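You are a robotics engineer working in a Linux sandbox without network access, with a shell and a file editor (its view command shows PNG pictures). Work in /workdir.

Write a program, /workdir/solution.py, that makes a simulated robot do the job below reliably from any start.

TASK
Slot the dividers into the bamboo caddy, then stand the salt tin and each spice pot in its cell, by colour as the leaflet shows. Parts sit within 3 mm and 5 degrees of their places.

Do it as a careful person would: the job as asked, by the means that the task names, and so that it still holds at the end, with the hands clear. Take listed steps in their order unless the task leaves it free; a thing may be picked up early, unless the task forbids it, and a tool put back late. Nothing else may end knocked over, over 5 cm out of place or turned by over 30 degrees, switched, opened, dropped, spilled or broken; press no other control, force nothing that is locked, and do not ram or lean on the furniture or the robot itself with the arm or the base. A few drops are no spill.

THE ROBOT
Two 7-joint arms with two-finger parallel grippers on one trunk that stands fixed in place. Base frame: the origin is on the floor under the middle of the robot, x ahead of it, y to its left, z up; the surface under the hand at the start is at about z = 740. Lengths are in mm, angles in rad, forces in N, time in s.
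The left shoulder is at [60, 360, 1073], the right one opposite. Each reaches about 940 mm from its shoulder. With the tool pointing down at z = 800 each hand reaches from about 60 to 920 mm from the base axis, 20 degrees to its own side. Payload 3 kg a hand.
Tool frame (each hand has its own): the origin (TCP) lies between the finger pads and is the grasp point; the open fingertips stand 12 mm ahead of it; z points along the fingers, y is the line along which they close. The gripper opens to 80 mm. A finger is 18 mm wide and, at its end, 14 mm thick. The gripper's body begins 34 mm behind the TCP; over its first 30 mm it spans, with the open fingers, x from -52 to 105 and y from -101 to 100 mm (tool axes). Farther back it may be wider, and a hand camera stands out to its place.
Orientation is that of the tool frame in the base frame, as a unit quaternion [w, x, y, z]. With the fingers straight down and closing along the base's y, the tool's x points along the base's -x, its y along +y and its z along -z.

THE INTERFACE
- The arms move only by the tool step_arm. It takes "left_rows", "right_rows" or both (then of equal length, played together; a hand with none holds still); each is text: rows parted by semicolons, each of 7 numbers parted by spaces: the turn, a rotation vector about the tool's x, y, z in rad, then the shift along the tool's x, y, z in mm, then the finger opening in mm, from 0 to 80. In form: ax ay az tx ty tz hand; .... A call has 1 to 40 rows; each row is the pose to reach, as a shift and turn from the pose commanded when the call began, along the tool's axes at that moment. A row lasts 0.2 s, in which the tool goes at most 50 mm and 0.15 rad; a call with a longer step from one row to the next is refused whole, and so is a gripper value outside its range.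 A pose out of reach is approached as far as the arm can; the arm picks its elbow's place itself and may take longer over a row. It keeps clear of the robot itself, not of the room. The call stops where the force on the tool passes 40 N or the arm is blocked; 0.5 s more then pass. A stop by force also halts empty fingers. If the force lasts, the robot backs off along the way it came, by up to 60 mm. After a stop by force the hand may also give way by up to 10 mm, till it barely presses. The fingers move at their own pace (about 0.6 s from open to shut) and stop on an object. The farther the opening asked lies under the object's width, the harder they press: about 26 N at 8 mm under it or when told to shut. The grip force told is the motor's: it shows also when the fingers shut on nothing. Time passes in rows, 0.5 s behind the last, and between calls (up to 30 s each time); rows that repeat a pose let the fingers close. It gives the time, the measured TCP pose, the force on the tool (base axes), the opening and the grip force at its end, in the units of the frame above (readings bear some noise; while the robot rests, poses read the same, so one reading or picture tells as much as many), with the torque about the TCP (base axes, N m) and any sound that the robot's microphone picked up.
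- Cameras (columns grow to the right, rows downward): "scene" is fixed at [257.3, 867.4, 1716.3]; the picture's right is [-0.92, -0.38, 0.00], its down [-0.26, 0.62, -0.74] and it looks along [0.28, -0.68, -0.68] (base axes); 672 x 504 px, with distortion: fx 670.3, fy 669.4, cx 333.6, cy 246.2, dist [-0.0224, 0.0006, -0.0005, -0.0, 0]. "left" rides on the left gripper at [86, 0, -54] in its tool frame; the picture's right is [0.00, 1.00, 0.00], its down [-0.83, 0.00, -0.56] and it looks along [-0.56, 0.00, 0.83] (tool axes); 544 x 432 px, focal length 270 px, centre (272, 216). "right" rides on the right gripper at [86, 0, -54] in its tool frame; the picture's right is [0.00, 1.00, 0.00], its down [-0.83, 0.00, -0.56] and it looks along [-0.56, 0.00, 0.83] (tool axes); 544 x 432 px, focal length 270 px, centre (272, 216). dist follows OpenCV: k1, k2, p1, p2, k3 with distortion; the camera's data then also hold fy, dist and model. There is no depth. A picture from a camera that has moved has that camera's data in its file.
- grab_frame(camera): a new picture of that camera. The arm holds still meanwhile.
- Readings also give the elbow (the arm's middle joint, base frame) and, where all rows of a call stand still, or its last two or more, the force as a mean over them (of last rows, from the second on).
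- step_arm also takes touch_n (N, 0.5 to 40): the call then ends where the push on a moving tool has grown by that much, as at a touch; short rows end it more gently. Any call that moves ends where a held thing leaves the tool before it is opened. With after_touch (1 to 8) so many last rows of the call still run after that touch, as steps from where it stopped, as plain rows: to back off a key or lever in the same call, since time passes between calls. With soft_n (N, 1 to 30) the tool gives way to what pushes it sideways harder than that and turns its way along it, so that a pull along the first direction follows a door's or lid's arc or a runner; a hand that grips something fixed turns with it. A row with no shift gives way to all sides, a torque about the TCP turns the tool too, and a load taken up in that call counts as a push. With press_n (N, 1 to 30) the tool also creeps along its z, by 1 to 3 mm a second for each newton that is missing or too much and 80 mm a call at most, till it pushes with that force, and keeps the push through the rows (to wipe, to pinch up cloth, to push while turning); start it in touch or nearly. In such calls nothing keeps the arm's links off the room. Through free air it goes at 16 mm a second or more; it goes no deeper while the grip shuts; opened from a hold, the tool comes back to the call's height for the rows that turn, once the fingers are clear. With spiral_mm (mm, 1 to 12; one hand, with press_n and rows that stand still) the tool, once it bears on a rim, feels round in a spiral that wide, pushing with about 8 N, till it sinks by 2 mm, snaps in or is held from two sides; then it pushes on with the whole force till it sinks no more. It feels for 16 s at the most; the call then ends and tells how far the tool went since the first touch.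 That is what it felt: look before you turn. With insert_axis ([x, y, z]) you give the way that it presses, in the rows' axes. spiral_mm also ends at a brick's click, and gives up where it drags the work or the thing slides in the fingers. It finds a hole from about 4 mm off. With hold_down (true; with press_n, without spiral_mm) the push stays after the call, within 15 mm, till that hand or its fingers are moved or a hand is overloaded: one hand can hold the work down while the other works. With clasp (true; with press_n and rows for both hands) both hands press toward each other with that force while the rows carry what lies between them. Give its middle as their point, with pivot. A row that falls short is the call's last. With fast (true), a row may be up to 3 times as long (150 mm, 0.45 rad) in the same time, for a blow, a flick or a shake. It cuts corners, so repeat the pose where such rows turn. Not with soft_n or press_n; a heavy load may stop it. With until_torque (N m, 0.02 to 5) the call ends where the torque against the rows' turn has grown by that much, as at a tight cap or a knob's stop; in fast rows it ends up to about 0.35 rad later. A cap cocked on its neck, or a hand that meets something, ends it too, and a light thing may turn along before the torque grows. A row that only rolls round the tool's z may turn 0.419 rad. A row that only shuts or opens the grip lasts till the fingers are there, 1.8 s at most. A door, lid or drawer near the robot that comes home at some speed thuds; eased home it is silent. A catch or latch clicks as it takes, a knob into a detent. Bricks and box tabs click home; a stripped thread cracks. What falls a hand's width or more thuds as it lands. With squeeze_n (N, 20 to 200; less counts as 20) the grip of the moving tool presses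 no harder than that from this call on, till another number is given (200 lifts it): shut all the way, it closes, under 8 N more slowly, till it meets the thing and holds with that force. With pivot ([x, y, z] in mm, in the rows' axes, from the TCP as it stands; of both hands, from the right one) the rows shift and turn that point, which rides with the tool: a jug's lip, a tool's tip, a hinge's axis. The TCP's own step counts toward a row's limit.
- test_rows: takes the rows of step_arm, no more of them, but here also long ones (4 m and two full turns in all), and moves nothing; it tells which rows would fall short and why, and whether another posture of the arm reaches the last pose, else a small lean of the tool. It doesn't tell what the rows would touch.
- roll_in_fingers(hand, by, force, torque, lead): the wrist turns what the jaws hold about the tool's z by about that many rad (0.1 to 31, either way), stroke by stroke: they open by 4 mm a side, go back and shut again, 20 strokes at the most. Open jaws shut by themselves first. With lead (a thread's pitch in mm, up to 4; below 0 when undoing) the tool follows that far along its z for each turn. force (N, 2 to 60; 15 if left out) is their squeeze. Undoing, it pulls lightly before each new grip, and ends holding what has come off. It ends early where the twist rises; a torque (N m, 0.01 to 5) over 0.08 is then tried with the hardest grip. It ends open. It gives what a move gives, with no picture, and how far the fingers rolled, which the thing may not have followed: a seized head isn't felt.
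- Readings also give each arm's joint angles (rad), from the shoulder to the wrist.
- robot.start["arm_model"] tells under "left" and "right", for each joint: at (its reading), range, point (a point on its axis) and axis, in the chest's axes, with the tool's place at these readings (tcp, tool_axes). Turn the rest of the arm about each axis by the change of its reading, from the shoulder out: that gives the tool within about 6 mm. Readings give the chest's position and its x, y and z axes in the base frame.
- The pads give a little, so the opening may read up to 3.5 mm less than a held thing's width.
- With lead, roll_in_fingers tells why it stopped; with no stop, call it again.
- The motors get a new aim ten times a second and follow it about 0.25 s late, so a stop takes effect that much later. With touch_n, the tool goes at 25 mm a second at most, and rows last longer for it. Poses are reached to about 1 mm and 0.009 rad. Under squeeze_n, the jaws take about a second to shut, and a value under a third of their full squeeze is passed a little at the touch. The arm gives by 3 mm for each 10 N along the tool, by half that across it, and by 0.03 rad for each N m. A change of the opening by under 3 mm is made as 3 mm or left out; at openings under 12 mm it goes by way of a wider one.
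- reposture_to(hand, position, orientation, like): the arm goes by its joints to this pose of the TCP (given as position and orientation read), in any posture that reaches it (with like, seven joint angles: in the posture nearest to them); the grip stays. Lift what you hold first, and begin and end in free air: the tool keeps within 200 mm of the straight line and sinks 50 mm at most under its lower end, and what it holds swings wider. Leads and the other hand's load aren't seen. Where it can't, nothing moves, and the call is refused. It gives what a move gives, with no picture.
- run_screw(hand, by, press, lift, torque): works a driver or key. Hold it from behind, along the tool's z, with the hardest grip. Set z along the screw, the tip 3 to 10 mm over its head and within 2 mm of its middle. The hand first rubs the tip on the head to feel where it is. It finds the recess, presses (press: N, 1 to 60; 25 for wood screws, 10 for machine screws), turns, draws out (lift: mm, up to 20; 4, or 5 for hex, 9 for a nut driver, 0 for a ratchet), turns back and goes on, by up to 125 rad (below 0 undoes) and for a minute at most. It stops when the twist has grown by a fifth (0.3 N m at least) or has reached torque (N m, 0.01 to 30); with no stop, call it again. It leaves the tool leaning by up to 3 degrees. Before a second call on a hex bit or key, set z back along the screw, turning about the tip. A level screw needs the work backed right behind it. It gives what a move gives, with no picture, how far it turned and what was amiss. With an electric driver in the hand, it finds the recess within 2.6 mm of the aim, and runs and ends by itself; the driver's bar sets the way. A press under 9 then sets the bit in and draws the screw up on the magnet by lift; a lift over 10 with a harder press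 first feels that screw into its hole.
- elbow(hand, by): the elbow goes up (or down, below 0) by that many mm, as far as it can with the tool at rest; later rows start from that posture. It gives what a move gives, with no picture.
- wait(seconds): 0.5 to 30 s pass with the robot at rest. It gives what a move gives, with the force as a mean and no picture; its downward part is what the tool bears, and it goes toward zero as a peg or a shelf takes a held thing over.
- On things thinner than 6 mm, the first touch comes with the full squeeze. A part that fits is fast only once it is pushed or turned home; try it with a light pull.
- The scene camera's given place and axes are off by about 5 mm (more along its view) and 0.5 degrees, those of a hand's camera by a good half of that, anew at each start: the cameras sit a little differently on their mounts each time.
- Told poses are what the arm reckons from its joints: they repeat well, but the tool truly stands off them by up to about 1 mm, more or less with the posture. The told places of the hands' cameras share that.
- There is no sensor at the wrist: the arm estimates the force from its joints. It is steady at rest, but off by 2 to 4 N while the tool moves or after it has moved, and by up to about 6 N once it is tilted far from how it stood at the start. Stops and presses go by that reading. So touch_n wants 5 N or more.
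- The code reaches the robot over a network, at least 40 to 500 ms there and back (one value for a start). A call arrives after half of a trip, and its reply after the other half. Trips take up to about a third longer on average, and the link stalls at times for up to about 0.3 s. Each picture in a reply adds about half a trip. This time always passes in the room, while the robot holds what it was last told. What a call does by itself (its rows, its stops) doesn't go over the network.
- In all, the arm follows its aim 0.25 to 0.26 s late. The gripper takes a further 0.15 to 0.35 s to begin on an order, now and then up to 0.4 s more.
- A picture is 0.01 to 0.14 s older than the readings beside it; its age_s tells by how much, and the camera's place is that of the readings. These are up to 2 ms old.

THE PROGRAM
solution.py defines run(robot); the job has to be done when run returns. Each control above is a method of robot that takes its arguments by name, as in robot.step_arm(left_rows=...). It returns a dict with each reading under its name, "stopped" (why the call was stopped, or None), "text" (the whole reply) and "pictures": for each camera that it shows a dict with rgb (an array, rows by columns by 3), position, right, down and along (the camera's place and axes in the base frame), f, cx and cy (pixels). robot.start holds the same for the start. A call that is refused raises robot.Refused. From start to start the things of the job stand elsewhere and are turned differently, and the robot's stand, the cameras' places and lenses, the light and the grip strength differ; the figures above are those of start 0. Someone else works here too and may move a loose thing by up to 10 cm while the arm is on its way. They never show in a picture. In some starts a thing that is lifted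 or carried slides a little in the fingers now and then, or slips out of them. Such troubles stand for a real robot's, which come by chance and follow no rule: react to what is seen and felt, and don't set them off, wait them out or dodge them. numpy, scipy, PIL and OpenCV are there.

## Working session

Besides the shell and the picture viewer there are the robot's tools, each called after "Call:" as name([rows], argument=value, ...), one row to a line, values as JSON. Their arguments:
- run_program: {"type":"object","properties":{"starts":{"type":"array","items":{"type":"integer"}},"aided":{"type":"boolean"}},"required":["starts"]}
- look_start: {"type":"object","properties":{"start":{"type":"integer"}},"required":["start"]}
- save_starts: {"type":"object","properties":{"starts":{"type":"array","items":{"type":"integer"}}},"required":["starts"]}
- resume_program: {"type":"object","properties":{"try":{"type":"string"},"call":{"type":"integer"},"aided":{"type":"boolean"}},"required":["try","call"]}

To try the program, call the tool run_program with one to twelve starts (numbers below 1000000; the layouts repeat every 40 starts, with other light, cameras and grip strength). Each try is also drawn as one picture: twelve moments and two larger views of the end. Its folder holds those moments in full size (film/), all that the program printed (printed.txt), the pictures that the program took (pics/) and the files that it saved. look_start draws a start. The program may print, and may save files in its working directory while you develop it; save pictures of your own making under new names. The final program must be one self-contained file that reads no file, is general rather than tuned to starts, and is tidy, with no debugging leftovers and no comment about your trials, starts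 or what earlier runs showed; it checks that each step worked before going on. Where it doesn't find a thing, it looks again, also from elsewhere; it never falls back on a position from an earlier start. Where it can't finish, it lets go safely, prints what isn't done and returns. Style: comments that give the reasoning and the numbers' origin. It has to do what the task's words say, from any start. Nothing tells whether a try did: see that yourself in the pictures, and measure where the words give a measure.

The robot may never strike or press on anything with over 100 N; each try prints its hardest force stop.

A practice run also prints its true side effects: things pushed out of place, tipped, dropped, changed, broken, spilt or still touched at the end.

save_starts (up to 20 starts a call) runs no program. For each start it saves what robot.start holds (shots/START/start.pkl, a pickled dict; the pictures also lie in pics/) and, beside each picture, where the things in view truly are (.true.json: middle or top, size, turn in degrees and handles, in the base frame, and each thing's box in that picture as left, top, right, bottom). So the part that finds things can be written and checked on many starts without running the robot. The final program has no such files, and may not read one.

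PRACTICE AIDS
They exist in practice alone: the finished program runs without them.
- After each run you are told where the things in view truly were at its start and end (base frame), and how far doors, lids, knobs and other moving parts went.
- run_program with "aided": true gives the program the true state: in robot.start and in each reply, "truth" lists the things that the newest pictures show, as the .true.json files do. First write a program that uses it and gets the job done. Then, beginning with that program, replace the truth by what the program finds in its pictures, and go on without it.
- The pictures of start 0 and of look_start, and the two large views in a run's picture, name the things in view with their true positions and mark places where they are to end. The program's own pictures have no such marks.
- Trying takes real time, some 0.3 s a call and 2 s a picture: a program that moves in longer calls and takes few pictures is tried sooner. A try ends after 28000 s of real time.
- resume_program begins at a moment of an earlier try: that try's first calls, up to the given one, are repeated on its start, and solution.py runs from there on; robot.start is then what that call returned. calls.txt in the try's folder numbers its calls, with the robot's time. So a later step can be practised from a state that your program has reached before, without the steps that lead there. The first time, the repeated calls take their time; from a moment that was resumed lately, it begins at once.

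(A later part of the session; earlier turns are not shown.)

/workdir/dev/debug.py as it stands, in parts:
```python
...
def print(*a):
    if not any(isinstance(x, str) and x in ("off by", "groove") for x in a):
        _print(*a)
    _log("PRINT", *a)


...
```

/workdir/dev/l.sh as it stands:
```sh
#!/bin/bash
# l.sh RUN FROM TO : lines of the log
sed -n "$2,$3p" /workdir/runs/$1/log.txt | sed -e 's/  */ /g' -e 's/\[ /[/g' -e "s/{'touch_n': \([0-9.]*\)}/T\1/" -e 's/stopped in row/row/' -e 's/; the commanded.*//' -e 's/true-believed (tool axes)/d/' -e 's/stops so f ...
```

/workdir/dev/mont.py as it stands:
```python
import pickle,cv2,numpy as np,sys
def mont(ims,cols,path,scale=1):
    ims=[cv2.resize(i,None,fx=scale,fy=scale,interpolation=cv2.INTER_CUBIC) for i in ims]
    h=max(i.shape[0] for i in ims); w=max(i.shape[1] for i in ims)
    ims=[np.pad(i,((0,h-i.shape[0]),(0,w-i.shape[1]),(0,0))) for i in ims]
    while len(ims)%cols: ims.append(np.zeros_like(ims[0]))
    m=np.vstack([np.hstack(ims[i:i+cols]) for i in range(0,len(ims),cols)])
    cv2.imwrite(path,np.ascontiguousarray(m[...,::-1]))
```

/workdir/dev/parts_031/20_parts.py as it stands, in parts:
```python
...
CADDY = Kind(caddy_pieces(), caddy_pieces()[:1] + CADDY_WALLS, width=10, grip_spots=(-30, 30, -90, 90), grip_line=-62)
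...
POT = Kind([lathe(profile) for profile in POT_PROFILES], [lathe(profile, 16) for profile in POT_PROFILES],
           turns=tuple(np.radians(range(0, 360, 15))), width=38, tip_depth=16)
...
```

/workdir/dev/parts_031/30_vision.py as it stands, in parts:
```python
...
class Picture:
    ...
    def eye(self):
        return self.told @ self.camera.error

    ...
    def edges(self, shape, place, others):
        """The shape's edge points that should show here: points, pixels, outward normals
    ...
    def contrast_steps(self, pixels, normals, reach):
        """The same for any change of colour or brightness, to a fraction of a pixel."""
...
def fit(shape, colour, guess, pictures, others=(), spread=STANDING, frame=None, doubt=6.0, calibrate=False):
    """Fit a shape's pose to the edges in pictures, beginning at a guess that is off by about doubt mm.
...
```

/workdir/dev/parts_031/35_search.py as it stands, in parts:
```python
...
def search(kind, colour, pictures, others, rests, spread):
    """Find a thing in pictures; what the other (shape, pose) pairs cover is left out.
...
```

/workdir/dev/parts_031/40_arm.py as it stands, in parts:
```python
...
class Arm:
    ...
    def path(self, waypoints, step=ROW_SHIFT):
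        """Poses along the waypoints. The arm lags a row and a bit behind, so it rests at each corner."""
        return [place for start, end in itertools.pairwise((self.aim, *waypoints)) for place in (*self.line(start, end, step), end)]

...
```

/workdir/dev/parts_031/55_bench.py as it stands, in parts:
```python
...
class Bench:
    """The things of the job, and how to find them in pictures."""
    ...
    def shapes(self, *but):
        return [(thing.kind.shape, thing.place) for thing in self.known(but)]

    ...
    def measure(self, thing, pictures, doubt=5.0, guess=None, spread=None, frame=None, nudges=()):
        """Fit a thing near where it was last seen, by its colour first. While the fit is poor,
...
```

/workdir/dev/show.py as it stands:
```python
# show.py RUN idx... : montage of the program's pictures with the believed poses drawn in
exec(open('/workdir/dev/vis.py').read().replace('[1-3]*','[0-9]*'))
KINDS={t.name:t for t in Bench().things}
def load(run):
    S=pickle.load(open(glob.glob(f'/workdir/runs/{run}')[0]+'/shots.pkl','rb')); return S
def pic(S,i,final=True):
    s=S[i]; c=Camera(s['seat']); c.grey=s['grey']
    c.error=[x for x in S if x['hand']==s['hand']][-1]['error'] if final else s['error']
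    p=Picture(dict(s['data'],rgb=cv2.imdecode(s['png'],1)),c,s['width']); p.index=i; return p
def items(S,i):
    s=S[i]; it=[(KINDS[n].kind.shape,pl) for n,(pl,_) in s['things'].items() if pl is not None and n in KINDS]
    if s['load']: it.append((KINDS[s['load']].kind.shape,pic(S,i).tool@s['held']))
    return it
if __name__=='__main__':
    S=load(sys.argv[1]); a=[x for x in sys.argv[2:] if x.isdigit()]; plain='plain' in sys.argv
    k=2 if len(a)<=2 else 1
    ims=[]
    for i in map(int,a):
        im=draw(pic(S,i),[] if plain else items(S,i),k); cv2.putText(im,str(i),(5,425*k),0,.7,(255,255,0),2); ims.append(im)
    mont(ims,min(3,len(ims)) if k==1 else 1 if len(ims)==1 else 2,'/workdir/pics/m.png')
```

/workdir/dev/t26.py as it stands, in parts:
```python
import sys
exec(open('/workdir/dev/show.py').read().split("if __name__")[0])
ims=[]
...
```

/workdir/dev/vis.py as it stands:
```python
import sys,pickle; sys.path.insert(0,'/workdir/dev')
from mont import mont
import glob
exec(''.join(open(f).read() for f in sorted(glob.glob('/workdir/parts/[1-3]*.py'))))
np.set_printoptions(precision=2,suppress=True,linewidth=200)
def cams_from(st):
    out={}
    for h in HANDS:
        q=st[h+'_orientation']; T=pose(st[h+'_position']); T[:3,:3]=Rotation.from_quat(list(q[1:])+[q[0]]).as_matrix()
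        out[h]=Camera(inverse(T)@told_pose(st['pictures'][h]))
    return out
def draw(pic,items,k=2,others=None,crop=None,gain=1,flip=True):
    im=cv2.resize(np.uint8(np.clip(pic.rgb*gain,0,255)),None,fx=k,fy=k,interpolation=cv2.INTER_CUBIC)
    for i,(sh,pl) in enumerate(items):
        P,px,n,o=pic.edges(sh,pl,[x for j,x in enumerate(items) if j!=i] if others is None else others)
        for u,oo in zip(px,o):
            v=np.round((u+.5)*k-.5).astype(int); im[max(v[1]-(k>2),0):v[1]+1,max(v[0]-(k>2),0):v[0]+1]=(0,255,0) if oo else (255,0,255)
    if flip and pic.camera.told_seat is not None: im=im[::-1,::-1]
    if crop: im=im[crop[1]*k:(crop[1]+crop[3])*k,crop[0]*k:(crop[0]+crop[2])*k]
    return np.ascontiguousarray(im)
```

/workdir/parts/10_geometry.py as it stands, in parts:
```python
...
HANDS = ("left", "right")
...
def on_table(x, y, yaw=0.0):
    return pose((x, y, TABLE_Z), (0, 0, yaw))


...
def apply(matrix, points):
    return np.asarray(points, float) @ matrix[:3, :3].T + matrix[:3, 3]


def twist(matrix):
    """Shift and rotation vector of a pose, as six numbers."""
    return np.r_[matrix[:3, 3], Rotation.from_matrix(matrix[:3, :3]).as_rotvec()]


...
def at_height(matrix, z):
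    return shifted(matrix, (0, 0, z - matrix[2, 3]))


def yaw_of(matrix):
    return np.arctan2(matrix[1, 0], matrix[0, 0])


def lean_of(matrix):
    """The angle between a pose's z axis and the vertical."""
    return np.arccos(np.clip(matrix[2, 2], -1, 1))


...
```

```bash
cd /workdir; grep -n "black" runs/032_start65/log.txt | sed -e 's/  */ /g' | cut -c1-190 | head -50
```

```text
14: search pot black pics[0, 1, 2, 3] 0.2s L0.63 S0.67 n166 lean 0 at [ 641.99 -187.77 739.57] -5
46: fit pot black pics[0, 1, 2, 3] S0.83 n190 moved [-4.9 3.31 -0.7 ] [ 0.02 -0.04 -0. ] err [-0.67 -0.09 -1.13] dyaw -51.8 
220: fit pot black pics[34, 35] S0.52 n46 moved [-0.34 6.9 -0.09] [ 0. 0. -0.] err [-0.44 6.82 -1.21] dyaw -51.8 
235: search pot black pics[34, 35] 1.1s L0.65 S0.55 n34 lean 90 at [ 685.13 -347.88 765. ] -161
476:PRINT Trouble: neither hand can take the black pot.
486: fit pot black pics[64, 65] S0.00 n0 moved [-0.5 0. -1.76] [-0. -0.33 -0. ] err [-37.53 16.37 -18. ] dyaw 56.6 
497:PRINT Trouble: neither hand can take the black pot.
507: fit pot black pics[66, 67] S0.28 n13 moved [-2.91 0. -0.09] [-0. 1.89 0. ] err [-37.37 18.17 -18. ] dyaw 58.8 
518:PRINT Trouble: neither hand can take the black pot.
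528: fit pot black pics[68, 69] S0.18 n11 moved [ 2.39 -0. -1.36] [-0. -2.88 -0. ] err [-38.58 16.39 -18. ] dyaw 54.1 
537: search pot black pics[68, 69] 0.9s L0.72 S0.80 n139 lean 0 at [ 638.29 -183.76 739.64] -4
538:PICK black pot left 
540:GRASP black pot left 
543: fit pot black pics[70] S0.06 n6 moved [-1.58 -6.78 -0. ] [ 0. -0. 0.] err [ 49.24 -23.4 -0.36] dyaw -51.1 
545:PRINT Trouble: the black pot is not where it was.
555: fit pot black pics[71, 72] S0.11 n19 moved [-5.86 -2.41 -0.01] [ 0. 0. -0.] err [ 45.29 -18.73 -0.36] dyaw -51.1 
567: search pot black pics[71, 72] 1.1s L0.66 S0.56 n98 lean 0 at [ 586.48 -165.33 739.9 ] 1
569:PICK black pot left 
570:GRASP black pot left 
573: fit pot black pics[73] S0.39 n34 moved [-0.86 0.34 -0.08] [-0.01 0.02 0. ] err [-1.38 2. -0.19] dyaw -45.6 
575:PRINT Trouble: the black pot is not where it was.
585: fit pot black pics[74, 75] S0.58 n99 moved [-0.35 0.18 -0.12] [ 0.01 -0.02 -0. ] err [-0.9 1.83 -0.23] dyaw -45.6 
596: search pot black pics[74, 75] 1.0s L0.73 S0.58 n99 lean 0 at [ 586.11 -165.2 739.85] -8
598:PICK black pot left 
599:GRASP black pot left 
602: fit pot black pics[76] S0.41 n33 moved [-0.77 -0.32 -0.14] [-0.01 0.02 -0. ] err [-1.7 1.6 -0.28] dyaw -55.4 
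604:PRINT Trouble: the black pot is not where it was.
614: fit pot black pics[77, 78] S0.60 n103 moved [-0.04 0.05 -0.15] [ 0.01 -0.02 -0. ] err [-0.96 1.85 -0.3 ] dyaw -55.4 
626: search pot black pics[77, 78] 1.0s L0.74 S0.59 n102 lean 0 at [ 586. -165.12 739.84] -8
627:PICK black pot left 
628:GRASP black pot left 
631: fit pot black pics[79] S0.35 n28 moved [-0.37 -0.15 -0.11] [-0.01 0.02 -0. ] err [-1.39 1.78 -0.27] dyaw -55.3 
633:PRINT Trouble: the black pot is not where it was.
643: fit pot black pics[80, 81] S0.56 n96 moved [ 0.16 -0.07 -0.16] [ 0.01 -0.02 -0. ] err [-0.89 1.78 -0.32] dyaw -55.3 
655: search pot black pics[80, 81] 1.0s L0.72 S0.57 n98 lean 0 at [ 586.08 -165.19 739.83] -9
657:PICK black pot left 
658:GRASP black pot left 
661: fit pot black pics[82] S0.41 n34 moved [-0.39 0.03 -0.09] [-0.01 0.02 -0. ] err [-1.3 1.9 -0.27] dyaw -56.0 
663:PRINT Trouble: the black pot is not where it was.
673: fit pot black pics[83, 84] S0.56 n96 moved [ 0.05 0.08 -0.15] [ 0.01 -0.01 -0. ] err [-0.89 1.87 -0.32] dyaw -56.0 
685: search pot black pics[83, 84] 1.0s L0.72 S0.55 n94 lean 0 at [ 586.09 -165.08 739.84] -12
686:PICK black pot left 
687:GRASP black pot left 
690: fit pot black pics[85] S0.36 n31 moved [-0.54 -0.07 -0.1 ] [-0.02 0.02 0. ] err [-1.45 1.97 -0.26] dyaw -59.1 
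692:PRINT Trouble: the black pot is not where it was.
702: fit pot black pics[86, 87] S0.57 n98 moved [-0.02 -0.03 -0.11] [ 0.01 -0.02 0. ] err [-0.97 1.88 -0.27] dyaw -59.1 
714: search pot black pics[86, 87] 0.7s L0.74 S0.58 n99 lean 0 at [ 585.98 -165.06 739.88] -7
715:PICK black pot left 
716:GRASP black pot left 
719: fit pot black pics[88] S0.34 n31 moved [ 0.03 0.18 -0.09] [-0.01 0.02 0. ] err [-0.96 2.11 -0.21] dyaw -53.7 
```

```bash
cd /workdir; W=170 dev/l.sh 032_start65 210 240; W=170 dev/l.sh 032_start65 546 575; python dev/show.py 032_start65 34 35 73 74
```

```text
 #96 PIC 34 left 
 #97 t170.1 l n14 last[0 0 1.57 -49.7 48.9 0 80] [529.8, 361.7, 1005.9] w 79.8 F [0.1, -0.6, 1.1] q[-0.1 -0.1 0.1 2.4 0.0 0.9 -1.3] 
 #98 PIC 35 left 
 fit caddy wood pics[34, 35] S0.84 n977 moved [0.1 0.83 -0.38] [-0.06 -0.11 -0.01] err [1.28 1.15 -3.08] dyaw 0.7 
 fit caddy None pics[34, 35] S0.84 n975 moved [0.1 0.83 -0.38] [-0.06 -0.1 -0.01] err [1.29 1.15 -3.08] dyaw 0.7 
 fit caddy wood pics[34, 35] S0.84 n978 moved [6.09 0.82 -0.37] [-0.06 -0.11 -0.01] err [1.27 1.16 -3.07] dyaw 0.7 
 fit caddy None pics[34, 35] S0.84 n974 moved [6.09 0.83 -0.37] [-0.06 -0.11 -0.01] err [1.28 1.16 -3.07] dyaw 0.7 
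 fit caddy wood pics[34, 35] S0.84 n978 moved [-5.9 0.84 -0.4 ] [-0.06 -0.1 -0.01] err [1.29 1.15 -3.1 ] dyaw 0.7 
 fit caddy None pics[34, 35] S0.84 n974 moved [-5.9 0.85 -0.4 ] [-0.06 -0.1 -0.01] err [1.3 1.14 -3.1 ] dyaw 0.7 
 fit tin None pics[34, 35] S0.78 n240 moved [-0.4 -0.63 -0.22] [0.01 0.01 0.45] err [0.62 0.21 -1.27] dyaw -0.1 
 fit pot black pics[34, 35] S0.52 n46 moved [-0.34 6.9 -0.09] [0. 0. -0.] err [-0.44 6.82 -1.21] dyaw -51.8 
 fit pot None pics[34, 35] S0.52 n46 moved [-0.34 6.9 -0.09] [0. 0. -0.] err [-0.44 6.82 -1.21] dyaw -51.8 
 fit pot blue pics[34, 35] S0.73 n43 moved [2.7 7.3 -0.04] [0.01 0.01 -0. ] err [1.17 7.28 -0.34] dyaw 9.2 
 fit pot None pics[34, 35] S0.73 n43 moved [2.7 7.3 -0.04] [0.01 0.01 -0. ] err [1.17 7.27 -0.34] dyaw 9.2 
 fit pot red pics[34, 35] S0.57 n24 moved [3.55 3.61 -0.03] [-0. -0. 0.] err [1.73 3.41 -0.85] dyaw -52.1 
 fit pot None pics[34, 35] S0.57 n24 moved [3.56 3.62 -0.03] [-0. -0. 0.] err [1.74 3.42 -0.84] dyaw -52.1 
 fit pot yellow pics[34, 35] S0.52 n35 moved [5.98 3.78 -0.01] [0. -0. 0.] err [2.64 3.94 -1.16] dyaw 68.3 
 fit pot None pics[34, 35] S0.54 n36 moved [5.99 3.81 -0.01] [0. -0. -0.] err [2.65 3.96 -1.16] dyaw 68.3 
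 fit pot green pics[34, 35] S0.62 n30 moved [4.67 4.24 0. ] [0. 0. 0.] err [-0.45 5.04 -0.68] dyaw 54.0 
 fit pot None pics[34, 35] S0.62 n30 moved [4.67 4.24 0. ] [0. 0. 0.] err [-0.45 5.04 -0.68] dyaw 54.0 
 fit pot orange pics[34, 35] S0.83 n70 moved [0.62 2.96 -0.09] [-0.01 0. 0. ] err [1.08 3.45 -1.74] dyaw 23.6 
 fit pot None pics[34, 35] S0.85 n71 moved [0.65 2.97 -0.09] [-0.01 -0. 0. ] err [1.11 3.45 -1.74] dyaw 23.6 
 fit leaflet None pics[34, 35] S0.95 n103 moved [-4.65 1.51 -0.06] [0. 0.03 0.76] err [181.63 -23.04 107.98] dyaw -89.7 
 fit short walnut pics[34, 35] S0.75 n243 moved [-0.76 0.41 -0.26] [0.02 0. -0.18] err [-0.47 1.54 -1.06] dyaw 0.1 
 fit short None pics[34, 35] S0.74 n241 moved [-0.87 0.41 -0.26] [0.02 0. -0.07] err [-0.56 1.6 -1.06] dyaw 0.2 
 search pot black pics[34, 35] 1.1s L0.65 S0.55 n34 lean 90 at [685.13 -347.88 765. ] -161
 search pot yellow pics[34, 35] 0.8s L0.66 S0.59 n50 lean 90 at [874.38 -327.09 765. ] -150
 search cross walnut pics[34, 35] 0.9s L0.90 S0.77 n329 lean 0 at [563.12 300.22 743.48] 147
PICK right cross divider left 
GRASP right cross divider left 
 #99 t177.5 l n7 last[-0.001 -0.002 -0.739 -51.8 2.77 132 30] [545.0, 312.2, 873.7] w 30.1 F [-0.6, 0.1, 0.6] q[-0.1 0.2 0.2 2.4 -0.0 0.5 -0.4] 
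RECOVER
 #205 t361.9 l n2 last[0 0 -0 -0 -0 0 62] [637.5, -183.5, 875.9] w 61.9 F [-0.2, 0.4, 0.6] q[0.6 0.9 0.2 1.2 -0.2 0.8 -0.0] 
 #206 t363.1 l n2 last[0 0 -0 -0 -0 0 62] [637.5, -183.5, 875.9] w 61.9 F [-0.1, 0.5, 0.5] q[0.6 0.9 0.2 1.2 -0.2 0.8 -0.0] 
LOOK_AGAIN 
 #207 t365.0 l n6 last[-0.04 0.172 -0.45 21.8 -21.8 -136 80] [591.3, -163.7, 1007.0] w 79.8 F [-0.5, -1.2, 1.4] q[0.7 0.7 0.2 1.2 -0.1 1.2 0.4] 
 #208 PIC 71 left 
 #209 t368.9 l n15 last[-0.082 -0.176 1.57 -9.8 63.4 6.59 80] [625.7, -109.2, 999.7] w 79.8 F [0.6, -0.3, 1.7] q[0.3 0.6 0.4 1.5 -0.3 0.9 -1.1] 
 #210 PIC 72 left 
 fit caddy wood pics[71, 72] S0.90 n837 moved [-1.21 -1.22 0.03] [0.02 0.07 0.41] err [-1.12 1.82 -1.9 ] dyaw 0.6 
 fit pot black pics[71, 72] S0.11 n19 moved [-5.86 -2.41 -0.01] [0. 0. -0.] err [45.29 -18.73 -0.36] dyaw -51.1 
 fit pot None pics[71, 72] S0.12 n22 moved [-4.87 2.67 -0. ] [0. 0.01 -0. ] err [46.64 -13.74 -0.36] dyaw -51.1 
 fit pot blue pics[71, 72] S0.56 n52 moved [2.47 0. -0.12] [-0.01 0. -0. ] err [1.97 0.03 -0.43] dyaw 9.2 
 fit pot None pics[71, 72] S0.56 n52 moved [2.47 0. -0.12] [-0.01 0. -0. ] err [1.98 0.03 -0.43] dyaw 9.2 
 fit pot red pics[71, 72] S0.75 n140 moved [1.28 1.92 -0.38] [-0.04 0.03 0. ] err [-0.58 1.85 -1.2 ] dyaw -52.1 
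 fit pot None pics[71, 72] S0.76 n141 moved [1.28 1.93 -0.38] [-0.04 0.03 0. ] err [-0.58 1.86 -1.2 ] dyaw -52.1 
 fit pot yellow pics[71, 72] S0.60 n115 moved [0.82 2.01 -0.31] [-0.03 0.01 0. ] err [-2.63 4.49 -0.74] dyaw 68.1 
 fit pot None pics[71, 72] S0.60 n116 moved [0.85 2.06 -0.31] [-0.02 0.01 0. ] err [-2.61 4.53 -0.74] dyaw 68.1 
 fit pot green pics[71, 72] S0.73 n137 moved [2.99 2.14 -0.39] [-0.04 0.02 0. ] err [-1.47 2.59 -1.07] dyaw 54.0 
 fit pot None pics[71, 72] S0.73 n137 moved [3. 2.15 -0.39] [-0.04 0.02 0. ] err [-1.47 2.6 -1.07] dyaw 54.0 
 fit pot orange pics[71, 72] S0.97 n167 moved [-0.28 -0.32 -0.2 ] [-0.04 -0.01 0. ] err [-0.55 0.58 -2.43] dyaw 23.6 
 fit leaflet None pics[71, 72] S0.98 n57 moved [-1.99 -1.62 -0.04] [-0. 0.01 0.25] err [-22.25 2.59 0.34] dyaw 0.0 
 search pot black pics[71, 72] 1.1s L0.66 S0.56 n98 lean 0 at [586.48 -165.33 739.9 ] 1
 search pot blue pics[71, 72] 0.8s L0.78 S0.59 n55 lean 90 at [376.4 -124.87 765.01] 110
PICK black pot left 
GRASP black pot left 
 #211 t374.0 l n6 last[0.148 0.094 -0.43 -59.6 -35.1 125 62] [585.8, -165.3, 874.6] w 61.9 F [0.1, -0.2, 1.4] q[0.6 0.9 0.3 1.3 -0.3 1.0 -0.6] 
 #212 PIC 73 left 
 fit pot black pics[73] S0.39 n34 moved [-0.86 0.34 -0.08] [-0.01 0.02 0. ] err [-1.38 2. -0.19] dyaw -45.6 
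 fit pot None pics[73] S0.38 n33 moved [-0.76 0.1 -0.1 ] [-0.02 0.02 -0. ] err [-1.28 1.77 -0.21] dyaw -45.6 
PRINT Trouble: the black pot is not where it was.
```

View /workdir/pics/m.png

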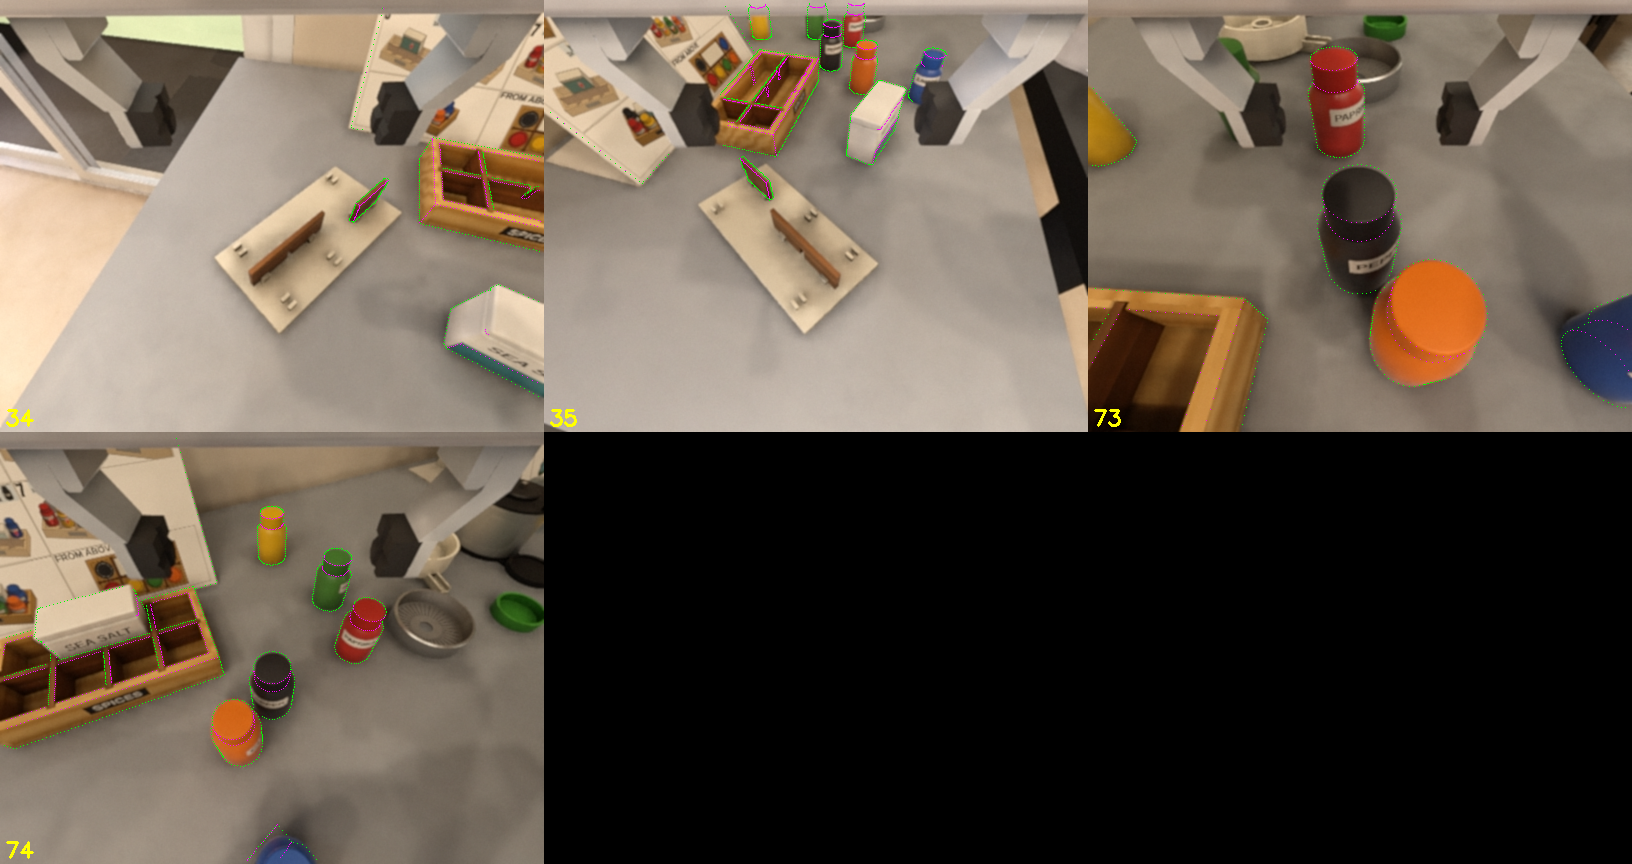

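```bash
cd /workdir; grep -n "seat \[" runs/032_start65/log.txt | sed -e 's/  */ /g' | cut -c1-230; cat dev/show.py; ls dev | tr '\n' ' '; ls runs | wc -l; ls runs/*/shots.pkl | wc -l; du -sh runs
```

```text
33: fit caddy wood pics[4, 5, 6] S0.92 n1494 moved [ 2.28 3.88 -0.04] [ 0.04 -0. -0.17] err [ 0.06 -0.06 -1.9 ] dyaw 0.3 seat [ 3.82 -2.16 -4.05 0.21 -0.1 -0.18]
42: fit caddy wood pics[7, 8, 9] S0.92 n1483 moved [ 0.58 0.37 -0.05] [-0.01 -0.09 0.46] err [-0.29 0.51 -1.94] dyaw 0.7 seat [ 0.26 -0.32 -3.6 -0.01 0.29 0.19]
# show.py RUN idx... : montage of the program's pictures with the believed poses drawn in
exec(open('/workdir/dev/vis.py').read().replace('[1-3]*','[0-9]*'))
KINDS={t.name:t for t in Bench().things}
def load(run):
    S=pickle.load(open(glob.glob(f'/workdir/runs/{run}')[0]+'/shots.pkl','rb')); return S
def pic(S,i,final=True):
    s=S[i]; c=Camera(s['seat']); c.grey=s['grey']
    c.error=[x for x in S if x['hand']==s['hand']][-1]['error'] if final else s['error']
    p=Picture(dict(s['data'],rgb=cv2.imdecode(s['png'],1)),c,s['width']); p.index=i; return p
def items(S,i):
    s=S[i]; it=[(KINDS[n].kind.shape,pl) for n,(pl,_) in s['things'].items() if pl is not None and n in KINDS]
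    if s['load']: it.append((KINDS[s['load']].kind.shape,pic(S,i).tool@s['held']))
    return it
if __name__=='__main__':
    S=load(sys.argv[1]); a=[x for x in sys.argv[2:] if x.isdigit()]; plain='plain' in sys.argv
    k=2 if len(a)<=2 else 1
    ims=[]
    for i in map(int,a):
        im=draw(pic(S,i),[] if plain else items(S,i),k); cv2.putText(im,str(i),(5,425*k),0,.7,(255,255,0),2); ims.append(im)
    mont(ims,min(3,len(ims)) if k==1 else 1 if len(ims)==1 else 2,'/workdir/pics/m.png')
base.py colours.py debug.py e1.py e2.py e3.py e4.py ed.py l.sh leaf.pkl lg.sh mont.py parts_020 parts_025 parts_028 parts_031 show.py t1.py t10.py t11.py t12.py t13.py t14.py t15.py t16.py t17.py t18.py t19.py t2.py t20.py t21.py t22.py t23.py t24.py t25.py t26.py t27.py t3.py t30.py t4.log t4.py t5.py t6.py t7.py t8.py t9.py vis.py x1.py x2.py x3.py 105
82
4.8G	runs
```

```bash
cd /workdir; cat dev/vis.py | head -40; python - <<'E'
import glob,re
import numpy as np
z=[]
for f in sorted(glob.glob('/workdir/runs/0[23]*/log.txt')):
    L=[l for l in open(f) if 'seat [' in l][:2]
    if len(L)==2:
        e=[float(x) for x in re.search(r'err \[(.*?)\]',L[1]).group(1).split()] if 'err' in L[1] else None
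        if e: z.append((f.split('/')[-2],e[2]))
print(' '.join(f"{a[4:].replace('start','')}:{b:.1f}" for a,b in z))
E
```

```text
import sys,pickle; sys.path.insert(0,'/workdir/dev')
from mont import mont
import glob
exec(''.join(open(f).read() for f in sorted(glob.glob('/workdir/parts/[1-3]*.py'))))
np.set_printoptions(precision=2,suppress=True,linewidth=200)
def cams_from(st):
    out={}
    for h in HANDS:
        q=st[h+'_orientation']; T=pose(st[h+'_position']); T[:3,:3]=Rotation.from_quat(list(q[1:])+[q[0]]).as_matrix()
        out[h]=Camera(inverse(T)@told_pose(st['pictures'][h]))
    return out
def draw(pic,items,k=2,others=None,crop=None,gain=1,flip=True):
    im=cv2.resize(np.uint8(np.clip(pic.rgb*gain,0,255)),None,fx=k,fy=k,interpolation=cv2.INTER_CUBIC)
    for i,(sh,pl) in enumerate(items):
        P,px,n,o=pic.edges(sh,pl,[x for j,x in enumerate(items) if j!=i] if others is None else others)
        for u,oo in zip(px,o):
            v=np.round((u+.5)*k-.5).astype(int); im[max(v[1]-(k>2),0):v[1]+1,max(v[0]-(k>2),0):v[0]+1]=(0,255,0) if oo else (255,0,255)
    if flip and pic.camera.told_seat is not None: im=im[::-1,::-1]
    if crop: im=im[crop[1]*k:(crop[1]+crop[3])*k,crop[0]*k:(crop[0]+crop[2])*k]
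    return np.ascontiguousarray(im)
0:-0.3 10:0.5 11:0.9 12:-0.8 13:-0.4 14:0.7 30:-0.7 38:-0.1 4:-1.5 6:-0.1 7:0.4 9:-0.1 1:-0.5 15:-0.2 16:-0.6 17:-2.4 18:0.5 19:-1.3 2:-1.0 3:0.3 30:-0.1 32:0.3 5:1.3 8:0.9 1:-0.6 19:-1.3 3:0.4 32:0.3 19:-1.3 21:0.2 22:-0.2 3:0.3 32:0.2 9:-0.1 19:-1.3 21:0.2 22:-0.2 3:0.3 32:0.3 9:-0.1 12:-0.8 21:0.2 22:-0.2 3:0.3 5:1.3 9:-0.1 65:-1.9 67:0.9
```

```bash
cd /workdir; cat > dev/t31.py <<'E'
exec(open('/workdir/dev/show.py').read().split("if __name__")[0])
def bench_at(S,i):
    b=Bench()
    for t in b.things: t.place,t.seated=S[i]['things'][t.name]
    return b
def recal(S,hand,pin):
    idx=[i for i in range(4,10) if S[i]['hand']==hand]
    ps=[pic(S,i) for i in idx]; c=ps[0].camera; c.error=np.eye(4)
    for p in ps: p.camera=c
    b=bench_at(S,idx[0]); g=b.caddy.place
    if pin: g=on_table(*g[:2,3],yaw_of(g))
    f=fit(CADDY.shape,'wood',g,ps,b.shapes(b.caddy),doubt=10,calibrate=True)
    return c.error,f
if __name__=='__main__':
    S=load('032_start65')
    for pin in (0,1):
        e,f=recal(S,'left',pin); print(twist(e)*(1,1,1,57,57,57),f.support,f.place[:3,3])
        for i in (73,76):
            p=pic(S,i); p.camera.error=e; b=bench_at(S,i); t=b.pots[0]
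            r=b.measure(t,[p]); print(i,r.support,r.place[:3,3])
            pts,px,n,o=p.edges(POT.shape,r.place,b.shapes(t)); off,cl=p.contrast_steps(px,n,3)
            print(np.round(off[o],1))
E
python dev/t31.py
```

```text
[ 0.26 -0.32 -3.6  -0.01  0.29  0.19] 0.9188351920693928 [721.68   1.55 738.06]
73 0.38636363636363635 [ 585.61 -165.01  739.81]
[-0.3 -5.2 -1.5 -0.9 -0.  -5.2 -5.2  0.   0.1 -1.2 -1.3 -1.1 -1.  -0.9 -0.7 -0.5 -0.3 -0.1 -0.1  0.   0.2  0.3  0.4  0.5  0.5  0.5 -1.9 -0.1 -0.9 -0.7 -0.6 -0.6 -1.2 -1.1 -3.2 -2.6 -1.5 -1.6 -1.6
  1.9  1.6 -3.2 -2.7 -1.9 -1.2 -2.6 -1.7  1.7 -2.6 -1.   1.  -2.9 -2.7 -1.6 -5.2 -1.2 -0.1 -1.3 -1.1  0.2  0.  -0.5 -0.2 -2.6 -2.9  0.9 -3.1  1.8  1.6  0.5  0.6  0.7  0.7 -2.4 -2.2 -2.1 -0.9  0.9
 -1.5 -1.7 -0.5 -0.7  2.6  0.1  0.2 -0.  -5.2  0.5]
76 0.41975308641975306 [ 585.32 -165.42  739.72]
[-1.7 -1.8 -2.  -2.5 -0.2 -0.8 -1.4  1.7 -1.  -2.3 -0.8 -1.5 -2.2 -2.9  0.1  0.  -5.2 -2.5 -5.2 -0.4 -1.   0.2 -1.6 -1.6 -1.6 -1.1 -0.9 -0.4 -0.2 -0.3 -0.2 -0.1  0.1  0.2  0.2  0.2 -0.4 -1.  -1.9
 -2.1 -0.4  0.  -2.2 -1.9 -0.9 -0.7 -0.8 -1.3 -1.6 -2.9 -2.7 -2.7 -1.6 -1.5 -0.5 -0.6 -0.8 -0.6 -2.7 -3.   1.  -3.2  2.3  2.  -0.3 -0.1  0.3  0.4  0.3  0.2 -2.5 -2.3 -2.1 -1.2 -3.2 -1.9 -1.9 -1.
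 -1.3  0.4  2.3]
[ 0.24  0.48 -5.17 -0.06  0.29  0.19] 0.9200743494423792 [721.72   1.54 739.92]
73 0.5 [ 586.15 -166.21  739.64]
[-0.6 -2.1 -1.6 -1.1 -0.5 -2.8 -3.2 -3.  -0.1 -1.3 -1.4 -1.2 -1.2 -1.  -0.8 -0.7 -0.4 -0.3 -0.3 -0.1  0.   0.1  0.2  0.3  0.3  0.2 -1.8 -0.1 -0.3 -0.2 -0.3 -0.1 -0.4 -0.4 -1.7 -1.  -0.5 -0.5 -0.5
 -2.4 -2.3 -2.  -1.4 -0.6  0.1 -1.3 -0.3 -2.3 -1.3 -3.1 -2.2 -1.4 -1.2 -0.5 -3.2  0.  -2.1 -0.8 -0.7 -0.  -0.2 -0.5 -0.2 -1.5 -1.7 -1.9 -1.7 -2.1 -2.3  0.2  0.1  0.3  0.3 -1.3 -1.3 -1.2 -0.6 -2.2
 -0.9 -0.9 -0.4 -0.4 -2.4 -2.3 -2.  -1.9 -1.7 -1.7]
76 0.5903614457831325 [ 585.77 -166.25  739.59]
[-1.5 -0.7 -0.9 -1.6 -2.4 -3.2 -0.5 -2.5 -0.1 -1.5 -2.7 -0.7 -1.4 -2.  -2.6 -0.  -3.1 -2.2 -1.3 -3.  -3.  -0.9  0.1 -1.7 -1.8 -1.6 -1.2 -0.9 -0.5 -0.3 -0.4 -0.3 -0.2  0.   0.1  0.1  0.1 -0.3 -0.8
 -1.9 -2.1 -0.2  0.3 -2.2 -1.9 -0.5 -0.4 -0.5 -0.9 -1.4 -0.9 -1.6 -1.6 -1.6 -0.5 -0.4 -0.1 -0.2 -0.  -0.1 -1.2 -1.5 -1.8 -1.6 -2.  -2.  -0.  -0.   0.1  0.1  0.1  0.2 -1.1 -0.9 -0.8 -0.3 -1.9 -0.6
 -0.6 -0.1 -0.4 -2.  -1.9]
```

```bash
cd /workdir; cat > /tmp/v.py <<'E'
exec(open('/workdir/dev/t31.py').read().split("if __name__")[0])
S=load('032_start65'); e,f=recal(S,'left',1); p=pic(S,73); p.camera.error=e; b=bench_at(S,73); t=b.pots[0]; t.place=b.measure(t,[p]).place
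ims=[draw(p,it,5,crop=(210,150,130,160),gain=1.3) for it in ([],b.shapes())]
mont(ims,2,'/workdir/pics/m.png')
E
python /tmp/v.py
```

```text
Traceback (most recent call last):
  File "/tmp/v.py", line 1, in <module>
    exec(open('/workdir/dev/t31.py').read().split("if __name__")[0])
    ~~~~^^^^^^^^^^^^^^^^^^^^^^^^^^^^^^^^^^^^^^^^^^^^^^^^^^^^^^^^^^^^
  File "<string>", line 1
    exec(open('/workdir/dev/show.py').read().split("
                                                   ^
SyntaxError: unterminated string literal (detected at line 1)
```

View /workdir/pics/m.png

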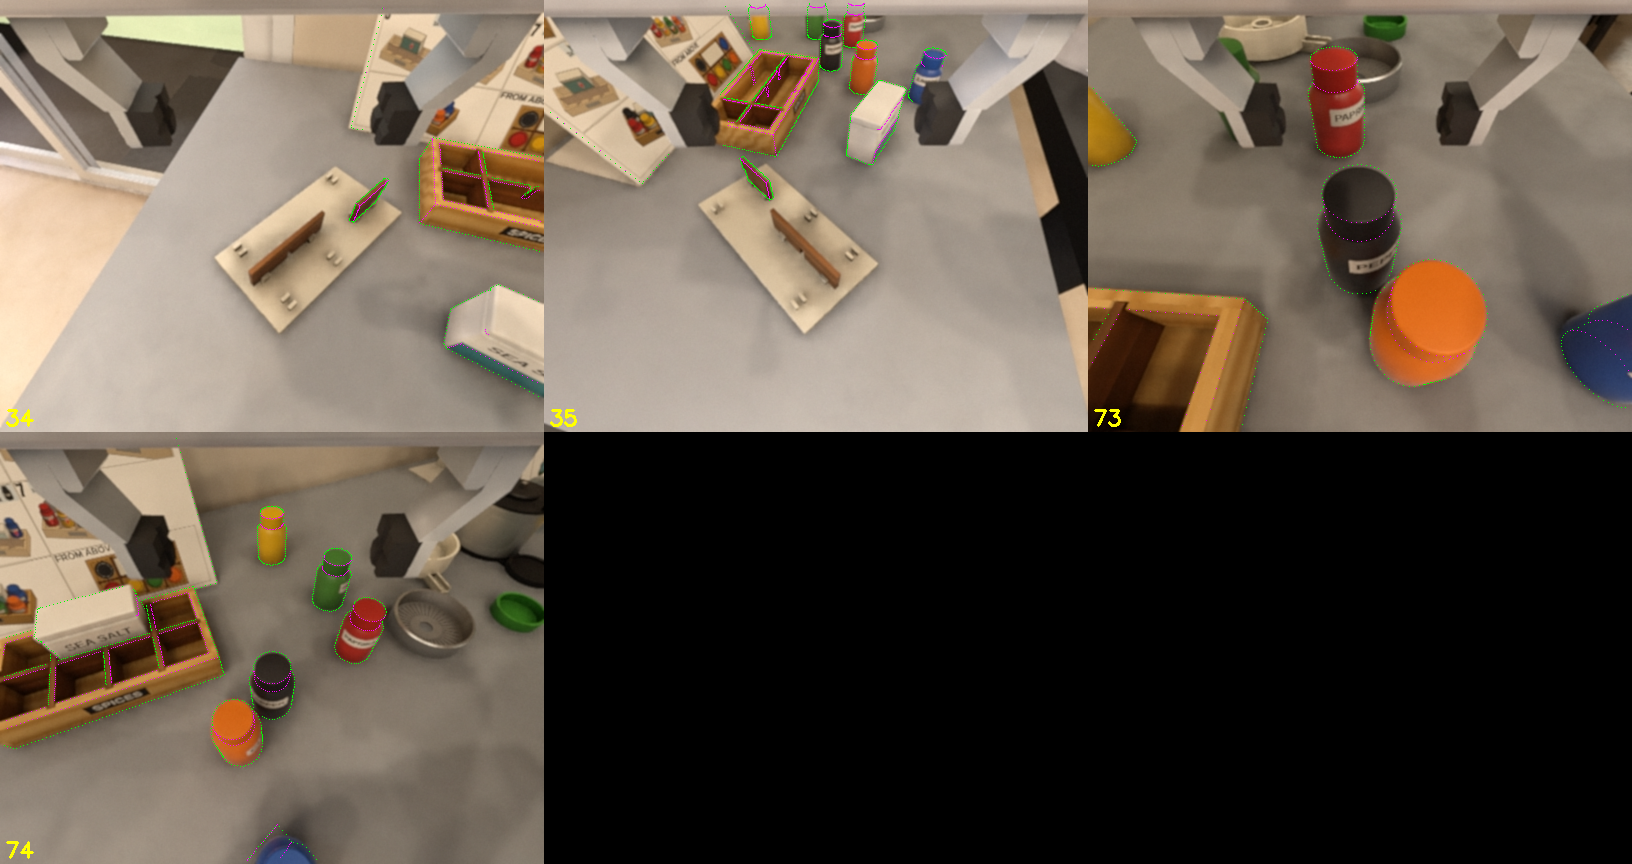

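```bash
cd /workdir; python - <<'E'
s=open('dev/t31.py').read()
open('dev/cal.py','w').write(s[:s.index("if __name__=='__main__'")])
E
sed -i "1s#.*#exec(open('/workdir/dev/cal.py').read())#" /tmp/v.py; python /tmp/v.py
```

```text
(no output)
```

View /workdir/pics/m.png

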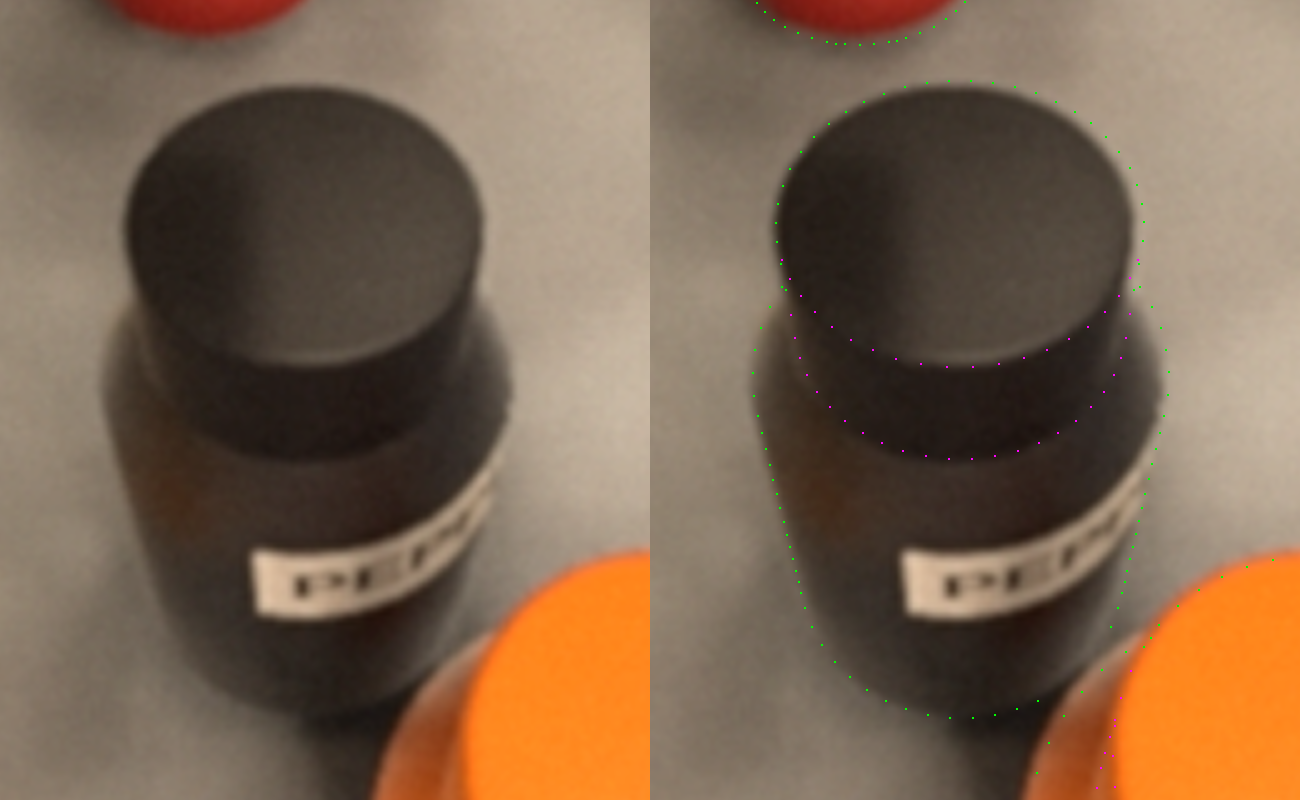

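```bash
cd /workdir; cat > dev/t32.py <<'E'
exec(open('/workdir/dev/cal.py').read())
import re,os,collections
cv2.setNumThreads(1)
runs=sorted(os.path.basename(r) for r in glob.glob('/workdir/runs/020_*')+glob.glob('/workdir/runs/025_*')+glob.glob('/workdir/runs/032_*'))
runs=runs[int(sys.argv[1])::2]
out=[]
for r in runs:
    S=load(r); L=open(f'/workdir/runs/{r}/log.txt').read().splitlines()
    if S[10]['truth'] is None: continue
    try: cal={(h,pin):recal(S,h,pin)[0] for h in HANDS for pin in (0,1)}
    except Exception as e: print(r,e); continue
    for n,l in enumerate(L):
        if l.startswith('GRASP') and 'caddy' not in l:
            name=' '.join(l.split()[1:-1]); idx=[]
            for m in L[n+1:n+16]:
                if m.startswith(('PRINT','PUT')): break
                g=re.search(r'PIC (\d+)',m)
                if g: idx.append(int(g.group(1)))
            for k,i in enumerate(idx[:2]):
                b=bench_at(S,i); t=[t for t in b.things if t.name==name][0]
                if t.place is None or lean_of(t.place)>0.2: continue
                c=apply(t.place,t.kind.shape.centre); tr=min(S[i]['truth'],key=lambda u:np.linalg.norm(c-u['centre']))
                if np.linalg.norm(c-tr['centre'])>10: continue
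                row=dict(run=r,name=name,k=k,i=i)
                for pin in (0,1):
                    p=pic(S,i); p.camera.error=cal[S[i]['hand'],pin]
                    g=at_height(t.place,tr['centre'][2]-t.kind.height/2) if pin else t.place
                    f=b.measure(t,[p],guess=g); row[pin]=(f.support,apply(f.place,t.kind.shape.centre)-tr['centre'])
                    if pin and t.kind is POT:
                        pts,px,nn,o=p.edges(POT.shape,f.place,b.shapes(t)); off,cl=p.contrast_steps(px,nn,3); row['off']=np.median(off[o&(cl>.1)])
                out.append(row)
    out.append(dict(run=r,cal=cal))
pickle.dump(out,open(f'/tmp/t32_{sys.argv[1]}.pkl','wb'))
E
time (python dev/t32.py 0 & python dev/t32.py 1; wait); python - <<'E'
import pickle,numpy as np
np.set_printoptions(precision=2,suppress=True)
R=[r for k in (0,1) for r in pickle.load(open(f'/tmp/t32_{k}.pkl','rb')) if 'name' in r]
for nm in ('black','blue','red','yellow','green','orange','tin','long','cross','short'):
  for k in (0,1):
    X=[r for r in R if nm in r['name'] and r['k']==k]
    print(f"{nm:7}{k} n{len(X)}",*[f"| S min {min(r[p][0] for r in X):.2f} p10 {np.percentile([r[p][0] for r in X],10):.2f} med {np.median([r[p][0] for r in X]):.2f} xy rms {np.sqrt(np.mean([r[p][1][:2]**2 for r in X])*2):.2f}" for p in (0,1)], np.percentile([r['off'] for r in X],(0,50,100)) if 'off' in X[0] else '')
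E
```

```text
020_start30 0-dimensional array given. Array must be at least two-dimensional
black  0 n30 | S min 0.35 p10 0.39 med 0.77 xy rms 1.36 | S min 0.48 p10 0.50 med 0.72 xy rms 1.03 [-1.09 -0.46 -0.24]
black  1 n23 | S min 0.72 p10 0.77 med 0.89 xy rms 1.14 | S min 0.79 p10 0.81 med 0.86 xy rms 1.06 [-0.48 -0.2  -0.08]
blue   0 n24 | S min 0.64 p10 0.78 med 0.88 xy rms 0.82 | S min 0.61 p10 0.80 med 0.86 xy rms 0.81 [-0.83 -0.35 -0.06]
blue   1 n24 | S min 0.62 p10 0.84 med 0.92 xy rms 0.82 | S min 0.60 p10 0.88 med 0.93 xy rms 0.72 [-0.99 -0.18 -0.05]
red    0 n25 | S min 0.60 p10 0.80 med 0.90 xy rms 1.06 | S min 0.66 p10 0.76 med 0.88 xy rms 0.96 [-0.51 -0.38 -0.09]
red    1 n25 | S min 0.67 p10 0.80 med 0.94 xy rms 1.12 | S min 0.86 p10 0.88 med 0.93 xy rms 0.95 [-0.43 -0.17 -0.03]
yellow 0 n23 | S min 0.64 p10 0.94 med 0.97 xy rms 0.94 | S min 0.90 p10 0.91 med 0.98 xy rms 0.86 [-0.29 -0.15  0.01]
yellow 1 n23 | S min 0.79 p10 0.91 med 0.98 xy rms 0.90 | S min 0.86 p10 0.89 med 0.97 xy rms 0.86 [-0.22 -0.06  0.07]
green  0 n29 | S min 0.48 p10 0.58 med 0.81 xy rms 0.87 | S min 0.52 p10 0.68 med 0.80 xy rms 0.83 [-0.95 -0.43 -0.16]
green  1 n24 | S min 0.82 p10 0.85 med 0.89 xy rms 0.95 | S min 0.72 p10 0.82 med 0.88 xy rms 0.86 [-0.68 -0.19 -0.01]
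orange 0 n23 | S min 0.77 p10 0.88 med 0.93 xy rms 0.94 | S min 0.78 p10 0.88 med 0.92 xy rms 0.87 [-0.56 -0.35 -0.09]
orange 1 n23 | S min 0.91 p10 0.93 med 0.97 xy rms 0.99 | S min 0.85 p10 0.89 med 0.95 xy rms 0.90 [-0.98 -0.14 -0.01]
tin    0 n26 | S min 0.66 p10 0.71 med 0.82 xy rms 0.92 | S min 0.70 p10 0.75 med 0.86 xy rms 0.91 
tin    1 n26 | S min 0.59 p10 0.73 med 0.85 xy rms 0.87 | S min 0.64 p10 0.74 med 0.85 xy rms 0.88 
long   0 n25 | S min 0.94 p10 0.96 med 0.98 xy rms 1.20 | S min 0.95 p10 0.97 med 0.99 xy rms 0.97 
long   1 n25 | S min 0.90 p10 0.91 med 0.99 xy rms 1.75 | S min 0.89 p10 0.94 med 0.99 xy rms 1.72 
cross  0 n54 | S min 0.91 p10 0.93 med 0.98 xy rms 0.86 | S min 0.91 p10 0.93 med 0.99 xy rms 0.84 
cross  1 n54 | S min 0.86 p10 0.96 med 1.00 xy rms 1.48 | S min 0.90 p10 0.95 med 1.00 xy rms 0.95 
short  0 n24 | S min 0.78 p10 0.81 med 0.91 xy rms 0.91 | S min 0.79 p10 0.81 med 0.92 xy rms 0.83 
short  1 n24 | S min 0.90 p10 0.93 med 0.97 xy rms 0.91 | S min 0.91 p10 0.94 med 0.98 xy rms 0.75 
real	1m19.556s
user	2m32.322s
sys	0m1.112s
```

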